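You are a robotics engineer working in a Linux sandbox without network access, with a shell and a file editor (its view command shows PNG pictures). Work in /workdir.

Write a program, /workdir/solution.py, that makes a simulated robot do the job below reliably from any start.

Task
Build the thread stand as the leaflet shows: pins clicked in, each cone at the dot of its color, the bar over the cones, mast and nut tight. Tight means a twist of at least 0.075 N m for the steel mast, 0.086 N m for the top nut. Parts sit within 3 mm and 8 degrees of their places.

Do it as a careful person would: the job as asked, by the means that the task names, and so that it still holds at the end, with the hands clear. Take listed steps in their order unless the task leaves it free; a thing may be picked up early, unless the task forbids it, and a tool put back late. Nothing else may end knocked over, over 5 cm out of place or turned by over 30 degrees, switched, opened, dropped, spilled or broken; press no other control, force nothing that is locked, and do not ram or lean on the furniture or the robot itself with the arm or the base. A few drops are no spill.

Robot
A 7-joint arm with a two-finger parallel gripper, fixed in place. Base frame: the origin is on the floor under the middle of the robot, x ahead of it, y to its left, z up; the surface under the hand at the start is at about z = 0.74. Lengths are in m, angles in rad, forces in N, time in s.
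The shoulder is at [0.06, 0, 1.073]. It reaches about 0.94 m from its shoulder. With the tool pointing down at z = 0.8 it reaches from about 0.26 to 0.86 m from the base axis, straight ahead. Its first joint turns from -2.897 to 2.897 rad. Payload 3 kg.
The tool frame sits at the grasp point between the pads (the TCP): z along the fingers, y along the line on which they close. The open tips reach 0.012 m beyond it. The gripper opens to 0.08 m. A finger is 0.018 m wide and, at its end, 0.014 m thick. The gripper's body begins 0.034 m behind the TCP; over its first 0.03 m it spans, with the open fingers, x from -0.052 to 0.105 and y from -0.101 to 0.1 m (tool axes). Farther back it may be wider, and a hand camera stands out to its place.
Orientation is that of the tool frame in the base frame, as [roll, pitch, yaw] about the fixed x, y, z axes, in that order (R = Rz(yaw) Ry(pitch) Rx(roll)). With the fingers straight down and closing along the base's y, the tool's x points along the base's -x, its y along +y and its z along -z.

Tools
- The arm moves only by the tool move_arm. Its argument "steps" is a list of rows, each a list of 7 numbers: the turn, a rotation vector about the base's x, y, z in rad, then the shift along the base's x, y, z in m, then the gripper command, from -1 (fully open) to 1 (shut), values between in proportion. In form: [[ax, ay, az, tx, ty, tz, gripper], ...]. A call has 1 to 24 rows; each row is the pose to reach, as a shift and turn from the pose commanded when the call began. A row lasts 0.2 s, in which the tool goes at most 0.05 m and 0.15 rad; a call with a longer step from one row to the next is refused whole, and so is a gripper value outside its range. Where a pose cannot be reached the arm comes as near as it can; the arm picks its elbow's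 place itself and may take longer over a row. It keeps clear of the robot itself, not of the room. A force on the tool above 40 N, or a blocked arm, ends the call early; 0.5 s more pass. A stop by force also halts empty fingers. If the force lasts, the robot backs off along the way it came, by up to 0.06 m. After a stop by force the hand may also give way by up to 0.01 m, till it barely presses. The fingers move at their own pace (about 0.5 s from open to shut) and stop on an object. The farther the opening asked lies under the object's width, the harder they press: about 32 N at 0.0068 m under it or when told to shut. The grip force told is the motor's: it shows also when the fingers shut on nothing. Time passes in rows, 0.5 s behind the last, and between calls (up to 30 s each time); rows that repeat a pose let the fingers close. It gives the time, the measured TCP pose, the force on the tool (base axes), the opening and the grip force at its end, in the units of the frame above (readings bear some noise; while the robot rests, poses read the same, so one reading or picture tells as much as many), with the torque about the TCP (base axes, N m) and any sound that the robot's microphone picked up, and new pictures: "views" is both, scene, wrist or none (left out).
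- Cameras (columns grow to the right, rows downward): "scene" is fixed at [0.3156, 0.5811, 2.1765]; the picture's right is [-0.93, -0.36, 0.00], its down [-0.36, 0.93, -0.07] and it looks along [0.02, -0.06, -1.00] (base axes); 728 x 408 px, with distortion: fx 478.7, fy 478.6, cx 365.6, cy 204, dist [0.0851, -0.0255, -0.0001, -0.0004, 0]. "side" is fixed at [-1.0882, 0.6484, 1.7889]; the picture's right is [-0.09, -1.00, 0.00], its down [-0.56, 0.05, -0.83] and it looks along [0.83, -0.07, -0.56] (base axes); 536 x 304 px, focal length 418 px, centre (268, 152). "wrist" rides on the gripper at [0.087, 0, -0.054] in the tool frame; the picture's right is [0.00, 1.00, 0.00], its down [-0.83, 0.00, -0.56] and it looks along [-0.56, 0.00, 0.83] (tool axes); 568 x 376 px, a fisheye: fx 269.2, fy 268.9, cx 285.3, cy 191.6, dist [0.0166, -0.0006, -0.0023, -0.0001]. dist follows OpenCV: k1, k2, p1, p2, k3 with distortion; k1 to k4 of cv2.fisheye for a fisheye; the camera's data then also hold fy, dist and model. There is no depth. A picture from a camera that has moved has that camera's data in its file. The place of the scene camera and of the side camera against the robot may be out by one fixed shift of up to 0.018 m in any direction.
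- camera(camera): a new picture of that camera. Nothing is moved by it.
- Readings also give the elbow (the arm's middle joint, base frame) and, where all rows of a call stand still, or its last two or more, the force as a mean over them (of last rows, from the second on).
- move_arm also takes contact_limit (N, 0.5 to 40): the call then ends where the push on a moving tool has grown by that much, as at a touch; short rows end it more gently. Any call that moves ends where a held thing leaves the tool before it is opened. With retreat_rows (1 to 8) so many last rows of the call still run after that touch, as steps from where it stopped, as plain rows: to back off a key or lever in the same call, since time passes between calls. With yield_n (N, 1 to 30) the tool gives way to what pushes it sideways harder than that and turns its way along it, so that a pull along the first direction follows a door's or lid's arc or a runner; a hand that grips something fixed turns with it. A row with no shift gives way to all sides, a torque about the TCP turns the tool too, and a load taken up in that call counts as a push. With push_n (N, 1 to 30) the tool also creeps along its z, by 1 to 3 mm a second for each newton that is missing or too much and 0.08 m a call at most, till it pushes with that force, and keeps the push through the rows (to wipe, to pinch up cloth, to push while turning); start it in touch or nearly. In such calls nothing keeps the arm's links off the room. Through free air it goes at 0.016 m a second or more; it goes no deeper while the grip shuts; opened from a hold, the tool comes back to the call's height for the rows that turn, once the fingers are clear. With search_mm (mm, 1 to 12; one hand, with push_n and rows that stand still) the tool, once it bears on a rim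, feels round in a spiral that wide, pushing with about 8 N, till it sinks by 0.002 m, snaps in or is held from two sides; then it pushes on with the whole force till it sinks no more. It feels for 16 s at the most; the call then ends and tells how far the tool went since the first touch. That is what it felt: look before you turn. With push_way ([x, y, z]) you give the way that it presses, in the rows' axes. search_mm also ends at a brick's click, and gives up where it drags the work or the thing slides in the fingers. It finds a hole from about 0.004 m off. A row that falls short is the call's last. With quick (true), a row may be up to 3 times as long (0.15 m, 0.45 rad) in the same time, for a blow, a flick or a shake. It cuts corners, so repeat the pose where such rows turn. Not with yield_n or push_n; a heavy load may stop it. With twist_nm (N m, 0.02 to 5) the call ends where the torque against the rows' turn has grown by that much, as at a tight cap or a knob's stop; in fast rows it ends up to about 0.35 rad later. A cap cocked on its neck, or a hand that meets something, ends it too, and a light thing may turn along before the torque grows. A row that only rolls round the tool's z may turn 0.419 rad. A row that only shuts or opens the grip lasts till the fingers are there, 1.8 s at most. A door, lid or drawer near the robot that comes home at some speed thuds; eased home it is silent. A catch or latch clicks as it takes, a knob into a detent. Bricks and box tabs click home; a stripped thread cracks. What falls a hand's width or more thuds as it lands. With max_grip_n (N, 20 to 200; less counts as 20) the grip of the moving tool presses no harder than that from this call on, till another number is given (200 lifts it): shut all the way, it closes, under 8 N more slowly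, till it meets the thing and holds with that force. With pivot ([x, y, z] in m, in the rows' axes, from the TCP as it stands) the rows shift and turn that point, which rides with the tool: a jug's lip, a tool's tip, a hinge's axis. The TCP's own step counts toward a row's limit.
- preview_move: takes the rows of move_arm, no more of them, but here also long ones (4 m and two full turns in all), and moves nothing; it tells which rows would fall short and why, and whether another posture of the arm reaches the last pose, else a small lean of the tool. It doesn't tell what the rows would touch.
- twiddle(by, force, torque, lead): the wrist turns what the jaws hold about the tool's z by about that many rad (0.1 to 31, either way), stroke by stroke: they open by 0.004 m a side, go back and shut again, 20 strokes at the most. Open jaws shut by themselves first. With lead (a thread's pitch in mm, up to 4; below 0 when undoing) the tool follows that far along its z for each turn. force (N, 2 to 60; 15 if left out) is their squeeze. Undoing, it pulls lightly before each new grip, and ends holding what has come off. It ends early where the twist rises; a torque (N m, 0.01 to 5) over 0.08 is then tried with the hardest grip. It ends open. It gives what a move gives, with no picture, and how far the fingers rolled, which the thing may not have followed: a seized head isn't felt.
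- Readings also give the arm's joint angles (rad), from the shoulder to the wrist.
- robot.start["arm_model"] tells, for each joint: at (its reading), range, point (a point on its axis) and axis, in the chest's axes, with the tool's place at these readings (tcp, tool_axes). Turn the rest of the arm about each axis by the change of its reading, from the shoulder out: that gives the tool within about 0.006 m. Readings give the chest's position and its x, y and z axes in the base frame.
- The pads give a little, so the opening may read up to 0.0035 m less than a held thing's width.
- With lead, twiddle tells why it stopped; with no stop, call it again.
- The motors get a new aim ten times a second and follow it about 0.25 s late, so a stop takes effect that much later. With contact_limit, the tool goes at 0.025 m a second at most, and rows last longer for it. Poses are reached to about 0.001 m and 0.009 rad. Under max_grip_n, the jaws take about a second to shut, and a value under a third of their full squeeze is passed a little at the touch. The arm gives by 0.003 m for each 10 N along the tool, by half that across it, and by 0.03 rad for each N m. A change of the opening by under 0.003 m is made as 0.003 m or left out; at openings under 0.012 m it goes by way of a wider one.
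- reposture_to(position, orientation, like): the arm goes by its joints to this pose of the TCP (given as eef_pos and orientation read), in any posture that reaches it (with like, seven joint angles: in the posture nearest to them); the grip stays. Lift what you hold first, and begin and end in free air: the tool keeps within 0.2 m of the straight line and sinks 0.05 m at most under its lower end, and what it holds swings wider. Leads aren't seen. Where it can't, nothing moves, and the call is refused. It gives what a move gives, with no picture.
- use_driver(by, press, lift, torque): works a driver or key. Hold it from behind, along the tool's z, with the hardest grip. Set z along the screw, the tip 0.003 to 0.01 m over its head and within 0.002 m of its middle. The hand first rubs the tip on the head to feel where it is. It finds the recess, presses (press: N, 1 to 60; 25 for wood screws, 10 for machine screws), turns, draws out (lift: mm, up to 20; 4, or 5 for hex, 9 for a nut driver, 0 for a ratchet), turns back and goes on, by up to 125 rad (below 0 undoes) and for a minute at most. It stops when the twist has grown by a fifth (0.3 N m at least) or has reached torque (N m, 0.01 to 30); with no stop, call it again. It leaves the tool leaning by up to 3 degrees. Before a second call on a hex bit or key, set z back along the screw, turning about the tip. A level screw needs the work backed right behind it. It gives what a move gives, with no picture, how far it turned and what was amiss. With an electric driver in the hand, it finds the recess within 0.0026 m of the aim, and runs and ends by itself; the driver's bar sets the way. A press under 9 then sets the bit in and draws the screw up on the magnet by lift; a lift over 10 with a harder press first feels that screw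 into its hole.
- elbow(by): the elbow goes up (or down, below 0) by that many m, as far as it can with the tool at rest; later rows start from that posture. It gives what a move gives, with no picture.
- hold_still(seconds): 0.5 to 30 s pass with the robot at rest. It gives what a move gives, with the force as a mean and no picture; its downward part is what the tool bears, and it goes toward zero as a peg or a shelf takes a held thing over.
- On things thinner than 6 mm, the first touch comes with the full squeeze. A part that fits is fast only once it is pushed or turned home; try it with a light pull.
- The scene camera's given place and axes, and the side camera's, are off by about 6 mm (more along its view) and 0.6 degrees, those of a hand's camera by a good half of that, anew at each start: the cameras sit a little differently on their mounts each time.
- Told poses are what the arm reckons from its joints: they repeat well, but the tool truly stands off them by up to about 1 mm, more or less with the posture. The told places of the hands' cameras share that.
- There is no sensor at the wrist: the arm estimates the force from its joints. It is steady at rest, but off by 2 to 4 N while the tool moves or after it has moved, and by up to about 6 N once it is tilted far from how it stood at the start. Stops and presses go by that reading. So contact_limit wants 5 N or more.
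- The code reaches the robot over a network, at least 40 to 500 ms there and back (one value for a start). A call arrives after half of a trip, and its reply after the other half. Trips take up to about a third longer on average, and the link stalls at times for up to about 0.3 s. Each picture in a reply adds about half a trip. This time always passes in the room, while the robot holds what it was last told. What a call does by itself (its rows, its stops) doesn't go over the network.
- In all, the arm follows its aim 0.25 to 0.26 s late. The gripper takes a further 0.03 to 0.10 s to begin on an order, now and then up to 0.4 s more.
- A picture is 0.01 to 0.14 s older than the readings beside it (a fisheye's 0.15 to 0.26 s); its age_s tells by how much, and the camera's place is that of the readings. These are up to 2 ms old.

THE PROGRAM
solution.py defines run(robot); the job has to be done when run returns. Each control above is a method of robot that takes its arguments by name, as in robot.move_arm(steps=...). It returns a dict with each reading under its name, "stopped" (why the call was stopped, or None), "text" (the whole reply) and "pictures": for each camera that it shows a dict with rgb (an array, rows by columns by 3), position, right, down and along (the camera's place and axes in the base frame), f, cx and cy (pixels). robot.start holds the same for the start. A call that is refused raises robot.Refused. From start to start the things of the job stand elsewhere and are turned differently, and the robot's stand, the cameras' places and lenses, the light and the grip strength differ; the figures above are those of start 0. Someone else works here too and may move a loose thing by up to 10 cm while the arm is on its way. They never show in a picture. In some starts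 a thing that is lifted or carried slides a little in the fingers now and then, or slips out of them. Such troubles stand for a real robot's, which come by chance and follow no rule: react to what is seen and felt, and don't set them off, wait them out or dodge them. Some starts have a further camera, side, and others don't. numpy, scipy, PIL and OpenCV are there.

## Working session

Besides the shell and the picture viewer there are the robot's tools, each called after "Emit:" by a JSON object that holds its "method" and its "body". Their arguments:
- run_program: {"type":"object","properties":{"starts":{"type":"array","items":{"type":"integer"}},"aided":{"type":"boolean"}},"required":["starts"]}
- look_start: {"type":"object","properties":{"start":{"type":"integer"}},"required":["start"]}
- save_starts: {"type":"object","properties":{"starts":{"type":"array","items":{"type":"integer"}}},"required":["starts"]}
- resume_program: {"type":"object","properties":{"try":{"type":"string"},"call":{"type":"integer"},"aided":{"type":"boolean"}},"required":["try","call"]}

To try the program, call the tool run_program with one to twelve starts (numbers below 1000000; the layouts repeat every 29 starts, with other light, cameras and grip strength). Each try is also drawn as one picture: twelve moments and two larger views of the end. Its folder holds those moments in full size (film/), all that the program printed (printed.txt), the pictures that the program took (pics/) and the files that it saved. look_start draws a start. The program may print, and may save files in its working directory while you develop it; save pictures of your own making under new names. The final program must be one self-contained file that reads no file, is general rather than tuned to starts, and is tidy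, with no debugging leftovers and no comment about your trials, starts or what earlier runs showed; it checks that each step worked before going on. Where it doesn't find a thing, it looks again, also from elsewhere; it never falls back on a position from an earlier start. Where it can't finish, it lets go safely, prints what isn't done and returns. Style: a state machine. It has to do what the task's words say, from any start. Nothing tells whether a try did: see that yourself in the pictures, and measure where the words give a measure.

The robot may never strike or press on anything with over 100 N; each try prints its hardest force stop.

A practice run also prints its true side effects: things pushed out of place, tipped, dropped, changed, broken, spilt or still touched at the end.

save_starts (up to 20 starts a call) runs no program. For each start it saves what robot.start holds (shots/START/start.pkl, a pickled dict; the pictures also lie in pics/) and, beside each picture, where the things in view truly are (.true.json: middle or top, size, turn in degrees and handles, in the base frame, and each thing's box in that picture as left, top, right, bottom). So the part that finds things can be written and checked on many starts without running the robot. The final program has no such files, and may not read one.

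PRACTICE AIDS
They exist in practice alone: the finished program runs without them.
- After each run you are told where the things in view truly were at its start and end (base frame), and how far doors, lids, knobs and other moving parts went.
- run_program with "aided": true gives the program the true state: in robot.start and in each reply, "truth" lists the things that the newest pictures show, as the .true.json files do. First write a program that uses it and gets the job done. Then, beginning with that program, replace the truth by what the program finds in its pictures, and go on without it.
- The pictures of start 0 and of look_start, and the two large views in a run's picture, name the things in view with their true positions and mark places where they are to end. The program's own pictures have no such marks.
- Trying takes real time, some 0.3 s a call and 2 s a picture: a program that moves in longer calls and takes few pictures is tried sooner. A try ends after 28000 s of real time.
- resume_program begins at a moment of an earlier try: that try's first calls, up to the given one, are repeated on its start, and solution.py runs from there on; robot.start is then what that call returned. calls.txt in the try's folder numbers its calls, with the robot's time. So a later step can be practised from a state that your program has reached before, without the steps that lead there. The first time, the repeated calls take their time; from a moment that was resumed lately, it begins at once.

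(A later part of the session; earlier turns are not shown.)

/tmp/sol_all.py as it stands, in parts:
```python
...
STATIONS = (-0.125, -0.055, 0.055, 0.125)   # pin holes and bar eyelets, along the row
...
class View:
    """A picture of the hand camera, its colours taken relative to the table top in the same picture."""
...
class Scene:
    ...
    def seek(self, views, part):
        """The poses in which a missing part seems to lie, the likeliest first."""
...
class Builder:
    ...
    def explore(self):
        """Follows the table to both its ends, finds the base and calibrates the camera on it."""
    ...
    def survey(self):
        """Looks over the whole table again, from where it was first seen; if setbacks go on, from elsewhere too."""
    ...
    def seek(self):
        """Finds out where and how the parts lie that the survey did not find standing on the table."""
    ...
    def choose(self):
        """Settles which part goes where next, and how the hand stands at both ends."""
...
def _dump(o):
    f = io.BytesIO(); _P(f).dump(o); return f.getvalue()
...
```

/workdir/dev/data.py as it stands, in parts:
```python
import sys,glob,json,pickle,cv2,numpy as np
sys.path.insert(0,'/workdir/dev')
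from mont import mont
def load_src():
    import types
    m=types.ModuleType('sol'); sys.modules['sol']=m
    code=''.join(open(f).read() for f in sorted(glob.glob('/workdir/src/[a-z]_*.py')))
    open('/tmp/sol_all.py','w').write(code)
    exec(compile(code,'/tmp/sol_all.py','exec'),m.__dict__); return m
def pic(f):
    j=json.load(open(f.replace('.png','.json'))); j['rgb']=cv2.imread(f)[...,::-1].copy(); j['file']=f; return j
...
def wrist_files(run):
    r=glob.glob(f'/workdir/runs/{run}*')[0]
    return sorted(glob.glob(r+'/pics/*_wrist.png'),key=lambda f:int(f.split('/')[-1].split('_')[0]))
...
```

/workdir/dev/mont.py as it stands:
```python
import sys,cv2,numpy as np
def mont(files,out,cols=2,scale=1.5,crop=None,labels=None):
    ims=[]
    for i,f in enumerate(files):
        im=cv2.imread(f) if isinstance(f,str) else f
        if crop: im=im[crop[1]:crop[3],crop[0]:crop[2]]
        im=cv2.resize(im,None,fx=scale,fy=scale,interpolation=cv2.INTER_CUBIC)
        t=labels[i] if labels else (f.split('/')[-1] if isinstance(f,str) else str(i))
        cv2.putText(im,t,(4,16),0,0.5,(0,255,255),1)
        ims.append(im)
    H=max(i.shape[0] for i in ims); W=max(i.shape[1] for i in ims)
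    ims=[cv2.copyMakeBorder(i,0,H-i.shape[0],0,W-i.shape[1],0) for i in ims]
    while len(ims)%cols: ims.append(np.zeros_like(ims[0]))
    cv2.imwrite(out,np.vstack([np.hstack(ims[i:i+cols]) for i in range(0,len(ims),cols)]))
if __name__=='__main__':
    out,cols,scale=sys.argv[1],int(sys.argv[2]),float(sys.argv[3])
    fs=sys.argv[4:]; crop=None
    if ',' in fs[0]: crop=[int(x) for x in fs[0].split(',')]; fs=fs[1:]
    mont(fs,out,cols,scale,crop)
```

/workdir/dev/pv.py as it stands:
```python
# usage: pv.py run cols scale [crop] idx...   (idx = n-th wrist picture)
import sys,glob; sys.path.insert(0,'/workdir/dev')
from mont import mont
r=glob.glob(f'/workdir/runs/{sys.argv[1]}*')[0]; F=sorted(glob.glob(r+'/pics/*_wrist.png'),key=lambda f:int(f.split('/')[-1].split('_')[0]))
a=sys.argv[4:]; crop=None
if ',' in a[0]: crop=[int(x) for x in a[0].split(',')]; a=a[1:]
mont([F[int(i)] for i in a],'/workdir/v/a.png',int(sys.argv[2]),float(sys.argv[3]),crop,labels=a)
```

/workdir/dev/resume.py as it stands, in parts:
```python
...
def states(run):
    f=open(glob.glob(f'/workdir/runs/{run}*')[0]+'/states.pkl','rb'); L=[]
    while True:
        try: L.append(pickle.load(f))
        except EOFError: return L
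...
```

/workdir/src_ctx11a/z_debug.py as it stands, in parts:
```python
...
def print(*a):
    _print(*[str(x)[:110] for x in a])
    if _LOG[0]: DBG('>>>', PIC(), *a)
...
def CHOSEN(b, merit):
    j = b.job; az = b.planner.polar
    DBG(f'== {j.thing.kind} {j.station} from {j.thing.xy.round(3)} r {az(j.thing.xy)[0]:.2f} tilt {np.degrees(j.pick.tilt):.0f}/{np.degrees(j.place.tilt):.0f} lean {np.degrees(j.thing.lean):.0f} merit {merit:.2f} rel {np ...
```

View /workdir/v/b.png

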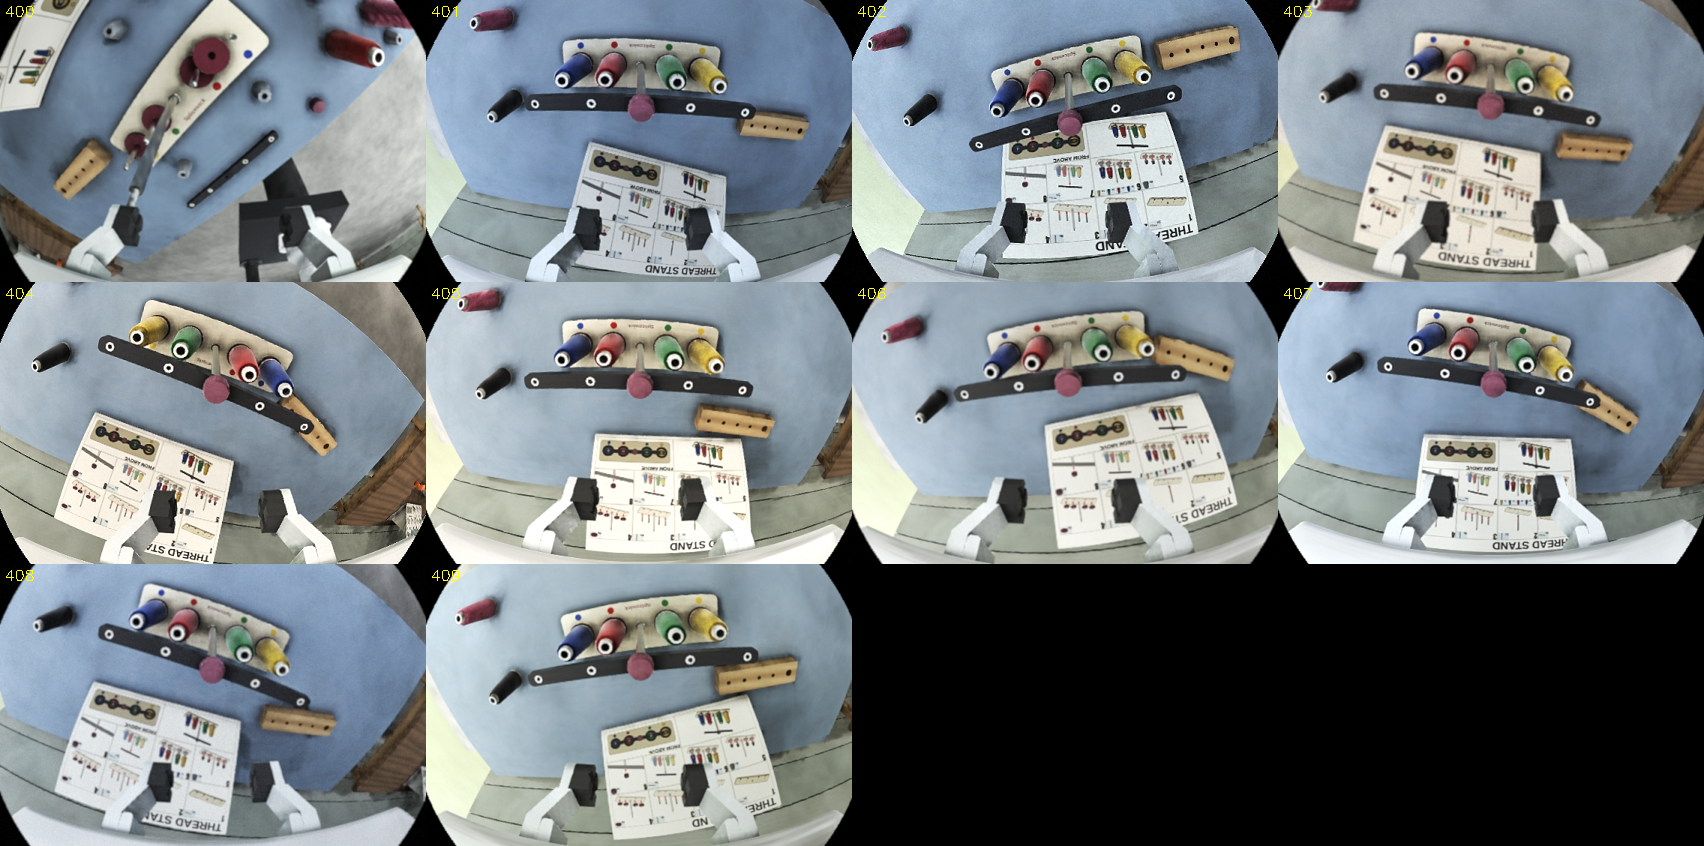

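```bash
cd /workdir && cp -r src src_ctx12a && cat dev/resume.py; sed -n 80,122p src/z_debug.py; cat dev/build.sh; python3 - <<'E'
import sys; sys.path.insert(0,'/workdir/dev')
from data import *
F=wrist_files('059_start400')
for i,f in enumerate(F[:215]):
    j=json.load(open(f.replace('.png','.json')))
    print(i,f.split('/')[-1][:4],np.round(j['position'],2).tolist(),end=' | ' if i%4!=3 else '\n')
E
```

```text
# usage: resume.py RUN [CALL [STATE] [experiment.py]] : builds solution.py that goes on from that checkpoint
import sys,pickle,glob,base64,zlib,subprocess
def states(run):
    f=open(glob.glob(f'/workdir/runs/{run}*')[0]+'/states.pkl','rb'); L=[]
    while True:
        try: L.append(pickle.load(f))
        except EOFError: return L
if __name__=='__main__':
    L=states(sys.argv[1])
    if len(sys.argv)<3: print(' '.join(f'{n}:{s[:4]}' for n,s,_,_ in L)); sys.exit()
    c=int(sys.argv[2]); want=[a for a in sys.argv[3:] if a.isupper()]
    item=[x for x in L if x[0]<=c and (not want or x[1]==want[0])][-1]
    subprocess.run('/workdir/dev/build.sh')
    with open('/workdir/solution.py','a') as f:
        f.write('\n_RESUME = %r\n'%base64.b64encode(zlib.compress(pickle.dumps(item))))
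        f.write('_ROOT = %r\n'%glob.glob(f'/workdir/runs/{sys.argv[1]}*')[0])
        for a in sys.argv[3:]:
            if a.startswith('until='): f.write(f'_UNTIL = {a[6:]}\n')
            if a.endswith('.py'): f.write(open(a).read())
    print('resume at call',item[0],item[1])
def _view(n, gap):
    v = object.__new__(View); v.picture = {'_n': n}; v.gap = gap; return v
def _revive(b, root):
    import glob
    F = sorted(glob.glob(root + '/pics/*_wrist.png'), key=lambda f: int(f.split('/')[-1].split('_')[0]))
    for _, v in getattr(b, 'tour', []):
        n = v.picture['_n']; p = json.load(open(F[n].replace('.png', '.json'))); p['rgb'] = cv2.imread(F[n])[..., ::-1].copy(); p['_n'] = n
        v.__init__(p, b.scene.mount, b.scene.table, v.gap)
    b.root = root
    if not hasattr(b.scene, 'kit'):
        c = copy.copy(b.scene); c.kit = []; c.fitted = []; c.map([v for _, v in b.tour]); b.scene.kit = c.loose
    b.views = []
    for o, d in ((b, dict(screwed=0.005, alignments=0, vain_grips=[])), (b.scene, dict(slack=None, skew=0.0))):
        for k, v in d.items(): o.__dict__.setdefault(k, v)
def _dump(o):
    f = io.BytesIO(); _P(f).dump(o); return f.getvalue()
def _load(b): return _U(io.BytesIO(b)).load()
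def CHECKPOINT(b, state):
    if _LOG[0]:
        with open('states.pkl', 'ab') as f: pickle.dump((_N[0], state.name, _dump(b), _N[1]), f)
_RESUME = None
_UNTIL = 1e9
class _Stop(Exception): pass
def run(robot):
    try: _run(robot)
    except _Stop: pass
def _run(robot):
    _LOG[0] = open('debug.txt', 'w')
    r = _Counting(robot)
    if 'SETUP' in globals(): SETUP(robot)
    if _RESUME is None:
        return EXPERIMENT(Builder(r)) if 'EXPERIMENT' in globals() else Builder(r).run()
    n, name, blob, p = pickle.loads(zlib.decompress(base64.b64decode(_RESUME)))
    b = _load(blob); _revive(b, getattr(b, 'root', _ROOT)); b.arm.robot = r; b.arm.reply = robot.start; _N[0] = n
    if 'EXPERIMENT' in globals(): return EXPERIMENT(b)
    b.run(State[name])

def SURVEYED(b):
    c = b.scene
    DBG('survey', PIC(), *[f"{t.kind[:4]}({t.xy[0]:.3f},{t.xy[1]:.3f}" + (f",{np.degrees(t.yaw):.0f})" if t.yaw else f",z{t.foot:.3f})" if t.foot > 0.741 else ")") for t in c.things()[:3] + c.loose])
def CHOSEN(b, merit):
    j = b.job; az = b.planner.polar
    DBG(f'== {j.thing.kind} {j.station} from {j.thing.xy.round(3)} r {az(j.thing.xy)[0]:.2f} tilt {np.degrees(j.pick.tilt):.0f}/{np.degrees(j.place.tilt):.0f} lean {np.degrees(j.thing.lean):.0f} merit {merit:.2f} rel {np.degrees(wrap(j.pick.yaw - az(j.thing.xy)[1])):.0f} -> {np.degrees(wrap(j.place.yaw - az(j.place.position)[1])):.0f}', j.place.position[:2] if j.station is None else '')
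#!/bin/bash
cd /workdir; cat src/[a-z]_*.py > solution.py; python3 -c "import ast;ast.parse(open('solution.py').read())" && wc -l solution.py
0 000_ [0.17, 0.4, 1.14] | 1 002_ [0.23, 0.35, 1.19] | 2 003_ [0.11, 0.38, 1.19] | 3 005_ [-0.02, 0.38, 1.19]
4 006_ [0.33, 0.27, 1.19] | 5 008_ [0.4, 0.17, 1.19] | 6 009_ [0.44, 0.05, 1.19] | 7 011_ [0.44, -0.08, 1.19]
8 012_ [0.66, -0.23, 1.17] | 9 014_ [0.7, -0.09, 1.17] | 10 015_ [0.7, 0.06, 1.17] | 11 017_ [0.67, 0.21, 1.17]
12 018_ [0.61, 0.34, 1.17] | 13 020_ [0.51, 0.46, 1.17] | 14 021_ [0.4, 0.55, 1.17] | 15 023_ [0.26, 0.61, 1.17]
16 024_ [0.12, 0.64, 1.17] | 17 026_ [-0.03, 0.64, 1.17] | 18 027_ [-0.18, 0.6, 1.17] | 19 031_ [0.47, 0.4, 1.09]
20 032_ [0.45, 0.27, 1.09] | 21 034_ [0.59, 0.23, 1.09] | 22 035_ [0.58, 0.24, 1.12] | 23 037_ [0.63, 0.37, 1.09]
24 040_ [0.24, 0.58, 1.11] | 25 041_ [0.42, 0.58, 1.11] | 26 043_ [0.33, 0.59, 1.05] | 27 051_ [0.33, 0.59, 1.0]
28 055_ [0.48, 0.25, 1.05] | 29 087_ [0.48, 0.23, 1.1] | 30 090_ [0.33, 0.5, 1.03] | 31 091_ [0.49, 0.59, 1.03]
32 093_ [0.39, 0.58, 0.93] | 33 099_ [0.39, 0.57, 0.9] | 34 109_ [-0.02, 0.38, 1.19] | 35 110_ [0.11, 0.38, 1.19]
36 111_ [0.23, 0.35, 1.19] | 37 112_ [0.33, 0.27, 1.19] | 38 113_ [0.4, 0.17, 1.19] | 39 114_ [0.44, 0.05, 1.19]
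40 116_ [0.44, -0.08, 1.19] | 41 117_ [0.66, -0.23, 1.17] | 42 118_ [0.7, -0.08, 1.17] | 43 119_ [0.7, 0.06, 1.17]
44 120_ [0.67, 0.21, 1.17] | 45 121_ [0.61, 0.34, 1.17] | 46 122_ [0.51, 0.46, 1.17] | 47 124_ [0.4, 0.55, 1.17]
48 125_ [0.26, 0.61, 1.18] | 49 126_ [0.12, 0.64, 1.18] | 50 127_ [-0.03, 0.64, 1.17] | 51 128_ [-0.18, 0.6, 1.17]
52 130_ [0.47, 0.4, 1.09] | 53 132_ [0.45, 0.27, 1.09] | 54 133_ [0.59, 0.24, 1.09] | 55 134_ [0.58, 0.24, 1.12]
56 135_ [0.63, 0.37, 1.09] | 57 138_ [0.34, 0.5, 1.03] | 58 139_ [0.49, 0.59, 1.03] | 59 141_ [0.39, 0.58, 0.93]
60 147_ [0.39, 0.57, 0.9] | 61 150_ [0.49, 0.29, 0.93] | 62 163_ [0.47, 0.15, 1.1] | 63 166_ [0.45, 0.66, 1.03]
64 167_ [0.3, 0.57, 1.03] | 65 169_ [0.4, 0.57, 0.94] | 66 175_ [0.4, 0.57, 0.91] | 67 178_ [0.53, 0.27, 0.95]
68 191_ [0.36, 0.23, 1.1] | 69 194_ [0.33, 0.45, 1.02] | 70 195_ [0.51, 0.48, 1.02] | 71 197_ [0.42, 0.48, 0.91]
72 203_ [0.42, 0.48, 0.88] | 73 205_ [0.44, 0.33, 0.92] | 74 218_ [0.42, 0.2, 1.11] | 75 219_ [0.29, 0.49, 1.03]
76 220_ [0.47, 0.49, 1.03] | 77 222_ [0.38, 0.54, 0.94] | 78 229_ [0.38, 0.54, 0.9] | 79 232_ [0.56, 0.25, 0.94]
80 244_ [0.42, 0.15, 1.1] | 81 245_ [0.25, 0.41, 1.11] | 82 248_ [0.27, 0.43, 0.87] | 83 249_ [0.25, 0.41, 0.83]
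84 255_ [0.25, 0.41, 0.81] | 85 258_ [0.5, 0.28, 0.93] | 86 269_ [0.44, 0.14, 1.1] | 87 270_ [0.11, 0.56, 1.1]
88 272_ [0.17, 0.57, 0.86] | 89 273_ [0.15, 0.57, 0.82] | 90 280_ [0.15, 0.57, 0.8] | 91 283_ [0.58, 0.19, 0.92]
92 293_ [0.58, 0.17, 1.1] | 93 296_ [0.19, 0.45, 1.12] | 94 298_ [0.18, 0.46, 0.87] | 95 299_ [0.19, 0.44, 0.84]
96 305_ [0.19, 0.44, 0.82] | 97 308_ [0.45, 0.33, 0.94] | 98 318_ [0.44, 0.28, 1.1] | 99 320_ [0.22, 0.46, 1.14]
100 322_ [0.26, 0.4, 0.89] | 101 323_ [0.28, 0.37, 0.86] | 102 329_ [0.28, 0.37, 0.84] | 103 333_ [0.57, 0.24, 0.96]
104 338_ [0.57, 0.24, 1.16] | 105 345_ [-0.02, 0.38, 1.19] | 106 346_ [0.1, 0.38, 1.19] | 107 347_ [0.23, 0.35, 1.19]
108 348_ [0.33, 0.27, 1.19] | 109 349_ [0.4, 0.17, 1.19] | 110 350_ [0.44, 0.05, 1.19] | 111 351_ [0.44, -0.08, 1.19]
112 352_ [0.66, -0.23, 1.17] | 113 353_ [0.7, -0.09, 1.17] | 114 354_ [0.7, 0.06, 1.17] | 115 355_ [0.67, 0.21, 1.17]
116 356_ [0.61, 0.34, 1.17] | 117 358_ [0.51, 0.46, 1.17] | 118 359_ [0.4, 0.55, 1.17] | 119 360_ [0.26, 0.61, 1.17]
120 361_ [0.12, 0.64, 1.17] | 121 362_ [-0.03, 0.64, 1.17] | 122 363_ [-0.18, 0.6, 1.17] | 123 365_ [0.47, 0.4, 1.09]
124 366_ [0.45, 0.27, 1.09] | 125 367_ [0.59, 0.23, 1.09] | 126 368_ [0.58, 0.24, 1.12] | 127 369_ [0.63, 0.37, 1.09]
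128 373_ [0.56, 0.28, 0.9] | 129 375_ [0.56, 0.24, 0.9] | 130 377_ [0.6, 0.21, 1.03] | 131 378_ [0.63, 0.25, 1.07]
132 384_ [-0.02, 0.37, 1.19] | 133 385_ [0.11, 0.38, 1.19] | 134 386_ [0.23, 0.35, 1.19] | 135 387_ [0.33, 0.27, 1.19]
136 388_ [0.4, 0.17, 1.19] | 137 389_ [0.44, 0.05, 1.19] | 138 390_ [0.44, -0.08, 1.19] | 139 391_ [0.66, -0.23, 1.17]
140 392_ [0.7, -0.09, 1.17] | 141 393_ [0.7, 0.06, 1.17] | 142 394_ [0.67, 0.21, 1.17] | 143 395_ [0.61, 0.34, 1.18]
144 396_ [0.51, 0.46, 1.17] | 145 397_ [0.4, 0.55, 1.18] | 146 398_ [0.26, 0.61, 1.18] | 147 399_ [0.12, 0.64, 1.18]
148 400_ [-0.03, 0.64, 1.17] | 149 401_ [-0.18, 0.6, 1.17] | 150 404_ [0.47, 0.4, 1.09] | 151 405_ [0.45, 0.27, 1.1]
152 406_ [0.59, 0.23, 1.09] | 153 407_ [0.58, 0.24, 1.12] | 154 408_ [0.63, 0.37, 1.1] | 155 411_ [0.66, -0.23, 1.17]
156 412_ [0.7, -0.09, 1.18] | 157 413_ [0.7, 0.06, 1.17] | 158 414_ [0.67, 0.21, 1.17] | 159 415_ [0.61, 0.34, 1.17]
160 416_ [0.51, 0.46, 1.17] | 161 417_ [0.4, 0.55, 1.17] | 162 418_ [0.26, 0.61, 1.18] | 163 419_ [0.12, 0.64, 1.17]
164 420_ [-0.03, 0.64, 1.17] | 165 421_ [-0.18, 0.6, 1.18] | 166 425_ [0.56, 0.28, 0.9] | 167 427_ [0.56, 0.24, 0.92]
168 429_ [0.6, 0.21, 1.02] | 169 431_ [0.63, 0.25, 1.06] | 170 437_ [-0.02, 0.38, 1.19] | 171 438_ [0.11, 0.38, 1.19]
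172 439_ [0.23, 0.34, 1.19] | 173 440_ [0.33, 0.27, 1.19] | 174 441_ [0.4, 0.17, 1.19] | 175 442_ [0.44, 0.05, 1.19]
176 443_ [0.44, -0.08, 1.19] | 177 444_ [0.66, -0.23, 1.17] | 178 445_ [0.7, -0.09, 1.17] | 179 446_ [0.7, 0.06, 1.17]
180 447_ [0.67, 0.21, 1.18] | 181 448_ [0.61, 0.34, 1.17] | 182 449_ [0.51, 0.46, 1.17] | 183 450_ [0.4, 0.55, 1.17]
184 451_ [0.26, 0.61, 1.17] | 185 452_ [0.12, 0.64, 1.17] | 186 453_ [-0.03, 0.64, 1.17] | 187 454_ [-0.18, 0.6, 1.17]
188 456_ [0.47, 0.4, 1.09] | 189 458_ [0.45, 0.27, 1.09] | 190 459_ [0.59, 0.23, 1.09] | 191 460_ [0.58, 0.24, 1.12]
192 461_ [0.63, 0.37, 1.09] | 193 464_ [0.42, -0.14, 1.19] | 194 465_ [0.44, -0.06, 1.19] | 195 466_ [0.44, 0.02, 1.19]
196 467_ [0.43, 0.1, 1.19] | 197 468_ [0.4, 0.18, 1.19] | 198 469_ [0.36, 0.24, 1.19] | 199 470_ [0.3, 0.3, 1.19]
200 471_ [0.23, 0.34, 1.19] | 201 472_ [0.16, 0.37, 1.19] | 202 473_ [0.08, 0.38, 1.19] | 203 474_ [-0.0, 0.38, 1.19]
204 475_ [-0.08, 0.36, 1.19] | 205 479_ [0.57, 0.28, 0.9] | 206 481_ [0.56, 0.24, 0.9] | 207 483_ [0.6, 0.21, 1.02]
208 485_ [0.63, 0.25, 1.06] | 209 490_ [-0.02, 0.38, 1.19] | 210 491_ [0.11, 0.38, 1.19] | 211 493_ [0.23, 0.35, 1.19]
212 494_ [0.33, 0.27, 1.19] | 213 495_ [0.4, 0.17, 1.19] | 214 496_ [0.44, 0.05, 1.19] | 
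```

```bash
cd /workdir && python3 dev/pv.py 059_start400 3 1 102 103 104 128 129 130
```

```text
(no output)
```

View /workdir/v/a.png

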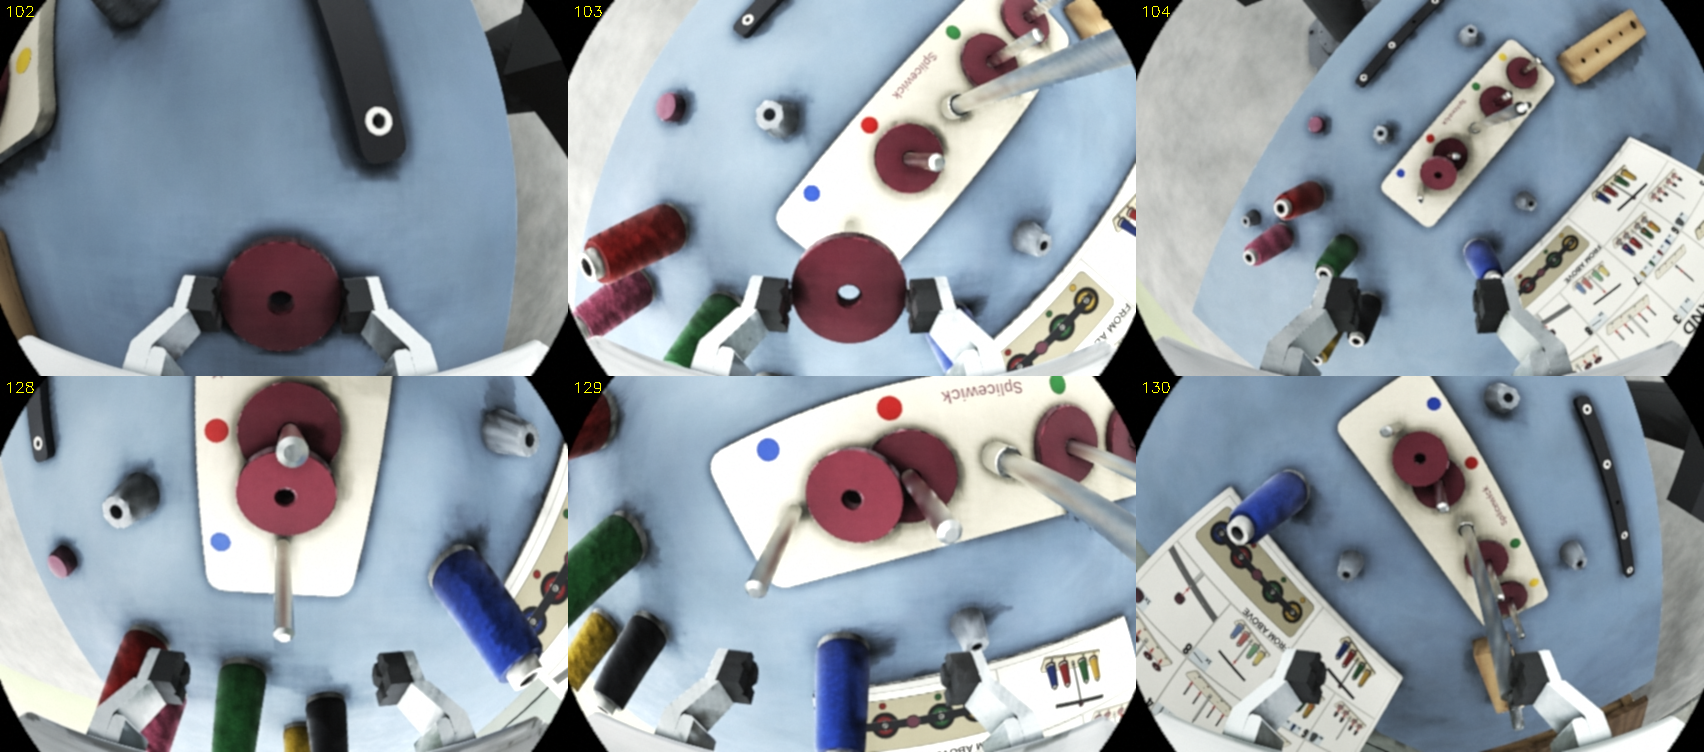

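```bash
cd /workdir && cat > dev/rebuild.py <<'E'
# rebuilds a Builder from the pictures of a clean run (no checkpoints): explore is replayed with a fake arm
import sys; sys.path.insert(0,'/workdir/dev')
from data import *
def rebuild(S,run):
    r=glob.glob(f'/workdir/runs/{run}*')[0]; st=int(r.split('start')[-1]); F=wrist_files(run)
    class R: Refused=ZeroDivisionError
    rb=R(); rb.start=pickle.load(open(f'/workdir/shots/{st}/start.pkl' if glob.glob(f'/workdir/shots/{st}') else f'/workdir/shots/{st%29}/start.pkl','rb')); rb.start['pictures']['wrist']=pic(F[0])
    b=S.Builder(rb); at=[0]
    def look_from(pose):
        at[0]+=1; p=pic(F[at[0]]); p['_n']=at[0]
        return S.View(p,b.scene.mount,b.scene.table,0.08)
    b.look_from=look_from; b.arm.line=lambda *a,**k:None
    b.explore(); b.root=r
    return b,at
def save(S,b,call,state,p):
    b.__dict__.pop('look_from',None); b.arm.__dict__.pop('line',None); b.arm.robot=None
    pickle.dump((call,state,S._dump(b),p),open(b.root+'/states.pkl','ab'))
E
cat > /tmp/c400.py <<'E'
import sys,time; sys.path.insert(0,'/workdir/dev')
from rebuild import *
S=load_src()
b,at=rebuild(S,'059_start400')
b.scene.fitted=[('mast',0.0)]+[('pin',x) for x in S.STATIONS]+[('pad',x) for x in S.STATIONS[:3]]
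at[0]=104; print(b.survey()); print(b.seek()); print(at)
b.setbacks=2
try: print(b.choose())
except S.Setback as e: print(e)
save(S,b,378,'CHOOSE',131)
E
rm -f runs/059_start400/states.pkl; time python3 /tmp/c400.py
```

```text
mount [ 0.56 -4.52 -2.78] [-0.43  0.1   0.05] views 18 az [-0.04 94.5 ]
survey c0/p0 base(0.535,0.318,-47) rack(0.382,0.600,121) leaf(0.695,0.478,310) bar(0.343,0.246,134) pin(0.428,0.524,z0.746) pin(0.406,0.560,z0.746) pin(0.385,0.596,z0.746) pin(0.362,0.632,z0.746) mast(0.336,0.677,z0.746) cone(0.707,0.089) cone(0.612,0.045) cone(0.680,-0.030) cone(0.821,0.111) cone(0.739,0.314) cone(0.866,0.031) pad(0.253,0.416) pad(0.298,0.481) pad(0.170,0.509) pad(0.245,0.585) hold(0.379,0.332) hold(0.658,0.400) hold(0.528,0.179) hold(0.641,-0.087) nut(0.497,0.071)
survey c0/p0 base(0.535,0.318,-47) rack(0.382,0.600,121) leaf(0.695,0.478,310) bar(0.343,0.247,134) cone(0.707,0.089) cone(0.612,0.045) cone(0.680,-0.030) cone(0.821,0.112) cone(0.739,0.314) cone(0.866,0.031) hold(0.658,0.399) hold(0.380,0.332) hold(0.528,0.179) hold(0.641,-0.087) nut(0.497,0.071)
State.SEEK
  seek pad [((0.43), [0.596, 0.255, 0.763]), ((0.43), [0.596, 0.255, 0.763]), ((0.28), [0.588, 0.244, 0.779])]
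  refit 0.3675 ([0.5946, 0.2568, 0.7688], ([176.41, 160.36]))
  close c0/p0
State.CHOOSE
[126]
no pad is to be seen
real	1m19.936s
user	1m19.189s
sys	0m2.366s
```

Emit:
{"method": "save_starts", "body": {"starts": [400]}}

```text
shots/400: start.pkl, pics/000_scene.true.json, pics/000_wrist.true.json, pics/000_side.true.json
```

```bash
cd /workdir && rm -f runs/059_start400/states.pkl; time python3 /tmp/c400.py; sed -n 1,118p src/b_view.py | head -130; grep -n "class Thing" -A70 src/*.py | cut -d- -f3- | head -90
```

```text
mount [ 1.28 -4.59 -2.76] [-0.44 -0.04  0.21] views 23 az [-20.99 111.37]
survey c0/p0 base(0.534,0.320,-46) rack(0.380,0.602,122) leaf(0.694,0.479,310) bar(0.342,0.251,136) pin(0.426,0.525,z0.746) pin(0.404,0.561,z0.746) pin(0.383,0.597,z0.746) pin(0.360,0.633,z0.746) mast(0.334,0.678,z0.746) cone(0.707,0.090) cone(0.738,0.315) cone(0.611,0.047) cone(0.679,-0.028) cone(0.821,0.113) cone(0.866,0.033) pad(0.296,0.482) pad(0.251,0.417) pad(0.168,0.509) pad(0.243,0.585) hold(0.657,0.401) hold(0.378,0.333) hold(0.527,0.180) hold(0.641,-0.085) nut(0.496,0.073)
survey c0/p0 base(0.534,0.320,-46) rack(0.380,0.602,122) leaf(0.694,0.479,310) bar(0.342,0.248,136) cone(0.707,0.090) cone(0.738,0.315) cone(0.611,0.047) cone(0.680,-0.028) cone(0.821,0.113) cone(0.866,0.033) hold(0.657,0.401) hold(0.378,0.333) hold(0.527,0.180) hold(0.641,-0.085) nut(0.497,0.073)
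State.SEEK
  seek pad [((0.51), [0.593, 0.255, 0.768]), ((0.51), [0.593, 0.254, 0.769]), ((0.3), [0.584, 0.252, 0.78])]
  refit 0.4291 ([0.5936, 0.2569, 0.7665], ([133.04, 162.87]))
  close c0/p0
State.CHOOSE
[131]
no pad is to be seen

# ---------------------------------------------------------------- pictures

def log_colours(picture):
    """Three logarithms for each pixel: brightness, red over blue (warmth), red over green (redness)."""
    red, green, blue = np.moveaxis(np.log(picture["rgb"].astype(np.float32) + 8), -1, 0)
    return np.dstack([(red + green + blue) / 3, red - blue, red - green])


def table_colour(picture, known=None):
    """The colour of the blue table top in this picture: the bluest large area, or the one nearest to known."""
    upper = slice(0, int(picture["cy"] + 0.25 * picture["f"]))
    peak = picture["rgb"][upper].max(-1)
    colours = log_colours(picture)[upper][(peak > 25) & (peak < 253)]
    if known is None:
        low, high = np.percentile(colours[:, 1], [5, 20])
        return np.median(colours[(colours[:, 1] >= low) & (colours[:, 1] <= high)], 0)
    alike = colours[np.abs(colours[:, 1:] - known[1:]).max(1) < 0.06]
    return np.median(alike, 0) if len(alike) > 2000 else known


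class View:
    """A picture of the hand camera, its colours taken relative to the table top in the same picture."""

    def __init__(self, picture, mount, table, gap=0.0):
        self.picture = picture
        self.gap = gap              # the free width between the fingers
        self.earlier = None         # the view from the same place before anything was touched
        self.colours = log_colours(picture) - table_colour(picture, table)
        self.explained = np.zeros(self.colours.shape[:2], np.uint8)
        self.remount(mount)

    def remount(self, mount):
        """Applies the calibration: shift and turn in the camera's own axes."""
        p = self.picture
        told = np.array([p["right"], p["down"], p["along"]], float)
        self.position = np.asarray(p["position"], float) + mount[:3] @ told
        self.axes = Rotation.from_rotvec(mount[3:]).as_matrix() @ told

    def project(self, points):
        """Pixels of the points, and whether each shows clear of the fingers and the lens's rim."""
        p = self.picture
        x, y, z = np.moveaxis((points - self.position) @ self.axes.T, -1, 0)
        off_axis = np.maximum(np.hypot(x, y), 1e-9)
        angle = np.arctan2(off_axis, z)
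        k, square = p["dist"], angle * angle
        scale = angle * (1 + square * (k[0] + square * (k[1] + square * (k[2] + square * k[3])))) / off_axis
        u, v = p["cx"] + p["f"] * x * scale, p["cy"] + p.get("fy", p["f"]) * y * scale
        rows, columns = self.colours.shape[:2]
        clear = (y < 0.23 * z) | ((y < 0.5 * z) & (np.abs(x) < 4 * self.gap * z))
        shows = (angle < 1.0) & clear & (u > 1) & (u < columns - 2) & (v > 1) & (v < rows - 2)
        return np.stack([u, v], -1), shows

    def redness(self):
        return cv2.GaussianBlur(self.colours[..., 2], (0, 0), 1.0)

    def sample(self, points):
        """Colours at the points; NaN where they don't show."""
        pixels, shows = self.project(points)
        grid = np.resize(pixels.astype(np.float32), (shows.size // 256 + 1, 256, 2))
        colours = cv2.remap(self.colours, grid, None, cv2.INTER_LINEAR)
        colours = colours.reshape(-1, 3)[:shows.size].reshape(*shows.shape, 3)
        colours[~shows] = np.nan
        return colours

    def discount(self, things):
        """Marks the pixels that these known, round things fill."""
        self.explained[:] = 0
        for thing in things:
            pixels, shows = self.project(thing.rims)
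            if shows.any():
                cv2.fillConvexPoly(self.explained, cv2.convexHull(pixels.round().astype(np.int32)), 1)

    def is_new(self, points):
        """From 0 to 1: how much the points show something that is neither known nor in the earlier view."""
        pixels, shows = self.project(points)
        columns, rows = np.moveaxis(np.where(shows[..., None], pixels, 0).round().astype(int), -1, 0)
        new = 1.0 - shows * self.explained[rows, columns]
        if self.earlier:
            change = (self.sample(points) - self.earlier.sample(points)) * [0.5, 1, 1]
            new *= ramp(np.nan_to_num(np.linalg.norm(change, axis=-1)), 0.06, 0.14)
        return new


def nan_median(stack):
    """Median over the first axis that skips NaN; NaN where there is nothing else."""
    ordered = np.sort(stack, 0)
    count = np.isfinite(stack).sum(0)[None]
    low = np.take_along_axis(ordered, np.maximum(count - 1, 0) // 2, 0)
    high = np.take_along_axis(ordered, np.minimum(count // 2, len(stack) - 1), 0)
    return (low[0] + high[0]) / 2


class Plan:
    """A level plane as the views show it together. What lies in the plane is sharp, the rest fades."""

    def __init__(self, views, z, cell=0.002):
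        cameras = np.array([view.position[:2] for view in views])
        self.corner, self.cell = cameras.min(0) - 0.35, cell
        columns, rows = (np.arange(0, side, cell) for side in np.ptp(cameras, axis=0) + 0.7)
        points = lift(np.dstack(np.meshgrid(columns, rows)) + self.corner, z)
        colours = np.concatenate([self.blend(views, strip) for strip in np.array_split(points, 24)])
        self.seen = np.isfinite(colours[..., 0])
        self.colours = np.nan_to_num(colours)

    @staticmethod
    def blend(views, points):
        """The colours of the points, by the views that look steeply down on them."""
        stack = np.full((len(views), *points.shape), np.nan, np.float32)
        for view, colours in zip(views, stack):
            offset = view.position - points
            steep = np.linalg.norm(offset[..., :2], axis=-1) < 1.05 * offset[..., 2]
            colours[steep] = view.sample(points[steep])
        return nan_median(stack)

    def place(self, column, row):
        return self.corner + self.cell * np.array([column, row], float)

src/c_find.py:5:class Thing:
    kind: str
    xy: np.ndarray
    yaw: float = 0.0
    foot: float = TABLE                     # height of its underside
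    colour: np.ndarray = None
    lean: float = 0.0                       # of its axis, from the upright toward its yaw
    origin: "Thing" = None                  # of a fallen part: how it stood at first

    @property
    def axis(self):
        return lift(np.sin(self.lean) * heading(self.yaw), np.cos(self.lean))

    def on_axis(self, height):
        return lift(self.xy, self.foot) + np.multiply.outer(height, self.axis)

    def at(self, along, across=0.0):
        """A point given in the thing's own axes."""
        return self.xy + np.stack(np.broadcast_arrays(along, across), -1) @ turn2(self.yaw).T

    def own(self, xy):
        """A point of the table, in the thing's own axes."""
        return (xy - self.xy) @ turn2(self.yaw)

    def covers(self, xy, margin):
        """Whether the point lies on this base, rack, bar or leaflet, or within the margin round it."""
        along, across = self.own(xy).T
        if self.kind == "leaflet":
            return (np.abs(along) < LEAFLET_SIZE[0] / 2 + margin) & (-margin < across) & (across < 0.4)
        return (np.abs(along) < SIZE[self.kind][0] / 2 + margin) & (np.abs(across) < SIZE[self.kind][1] / 2 + margin)

    @property
    def top(self):
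        return self.foot + HEIGHT[self.kind] * max(np.cos(self.lean), 0) + RADIUS.get(self.kind, 0) * np.sin(self.lean)

    @property
    def middle(self):
        return self.on_axis(HEIGHT[self.kind] / 2)

    @property
    def rims(self):
        """Points round both ends of a round part."""
        heights, radii = PROFILE[self.kind]
        across = lift(heading(self.yaw + np.pi / 2), 0.0)
        ring = circle(16) @ np.array([across, np.cross(self.axis, across)])
        return np.concatenate([self.on_axis(heights[end]) + radii[end] * ring for end in (0, -2, -1)])

    def posed(self, middle, yaw, lean):
        """The same part in another pose."""
        foot = middle - HEIGHT[self.kind] / 2 * replace(self, yaw=yaw, lean=lean).axis
        return replace(self, xy=foot[:2], foot=foot[2], yaw=yaw, lean=lean)

    def rested(self, xy, floor, yaw, lean):
        """The same part with its middle over xy, touching the floor."""
        if not lean:
            return replace(self, xy=xy, foot=floor, yaw=yaw, lean=0.0)
        return self.posed(lift(xy, floor + underside(self.kind, np.cos(lean))), yaw, lean)


SIGHT_HEIGHT = {"pad": 0.006, "holder": 0.032, "cone": 0.113, "nut": 0.009}


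def likeness(kind, ring):
    """Above 0 where a round part of this kind shows. ring(r) gives the colours round each place."""
    centre = ring(0.0)[0]
    if kind == "cone":
        tube, yarn = ring(0.009)[..., 0], ring(0.015)[..., 0]
        dimmest = np.sort(tube, 0)[1]
        return np.minimum.reduce([dimmest - centre[..., 0] - 0.6, dimmest + 0.15,
                                  tube.mean(0) - yarn.mean(0) - 0.2])
    if kind == "holder":
real	1m30.320s
user	1m30.372s
sys	0m2.170s
```

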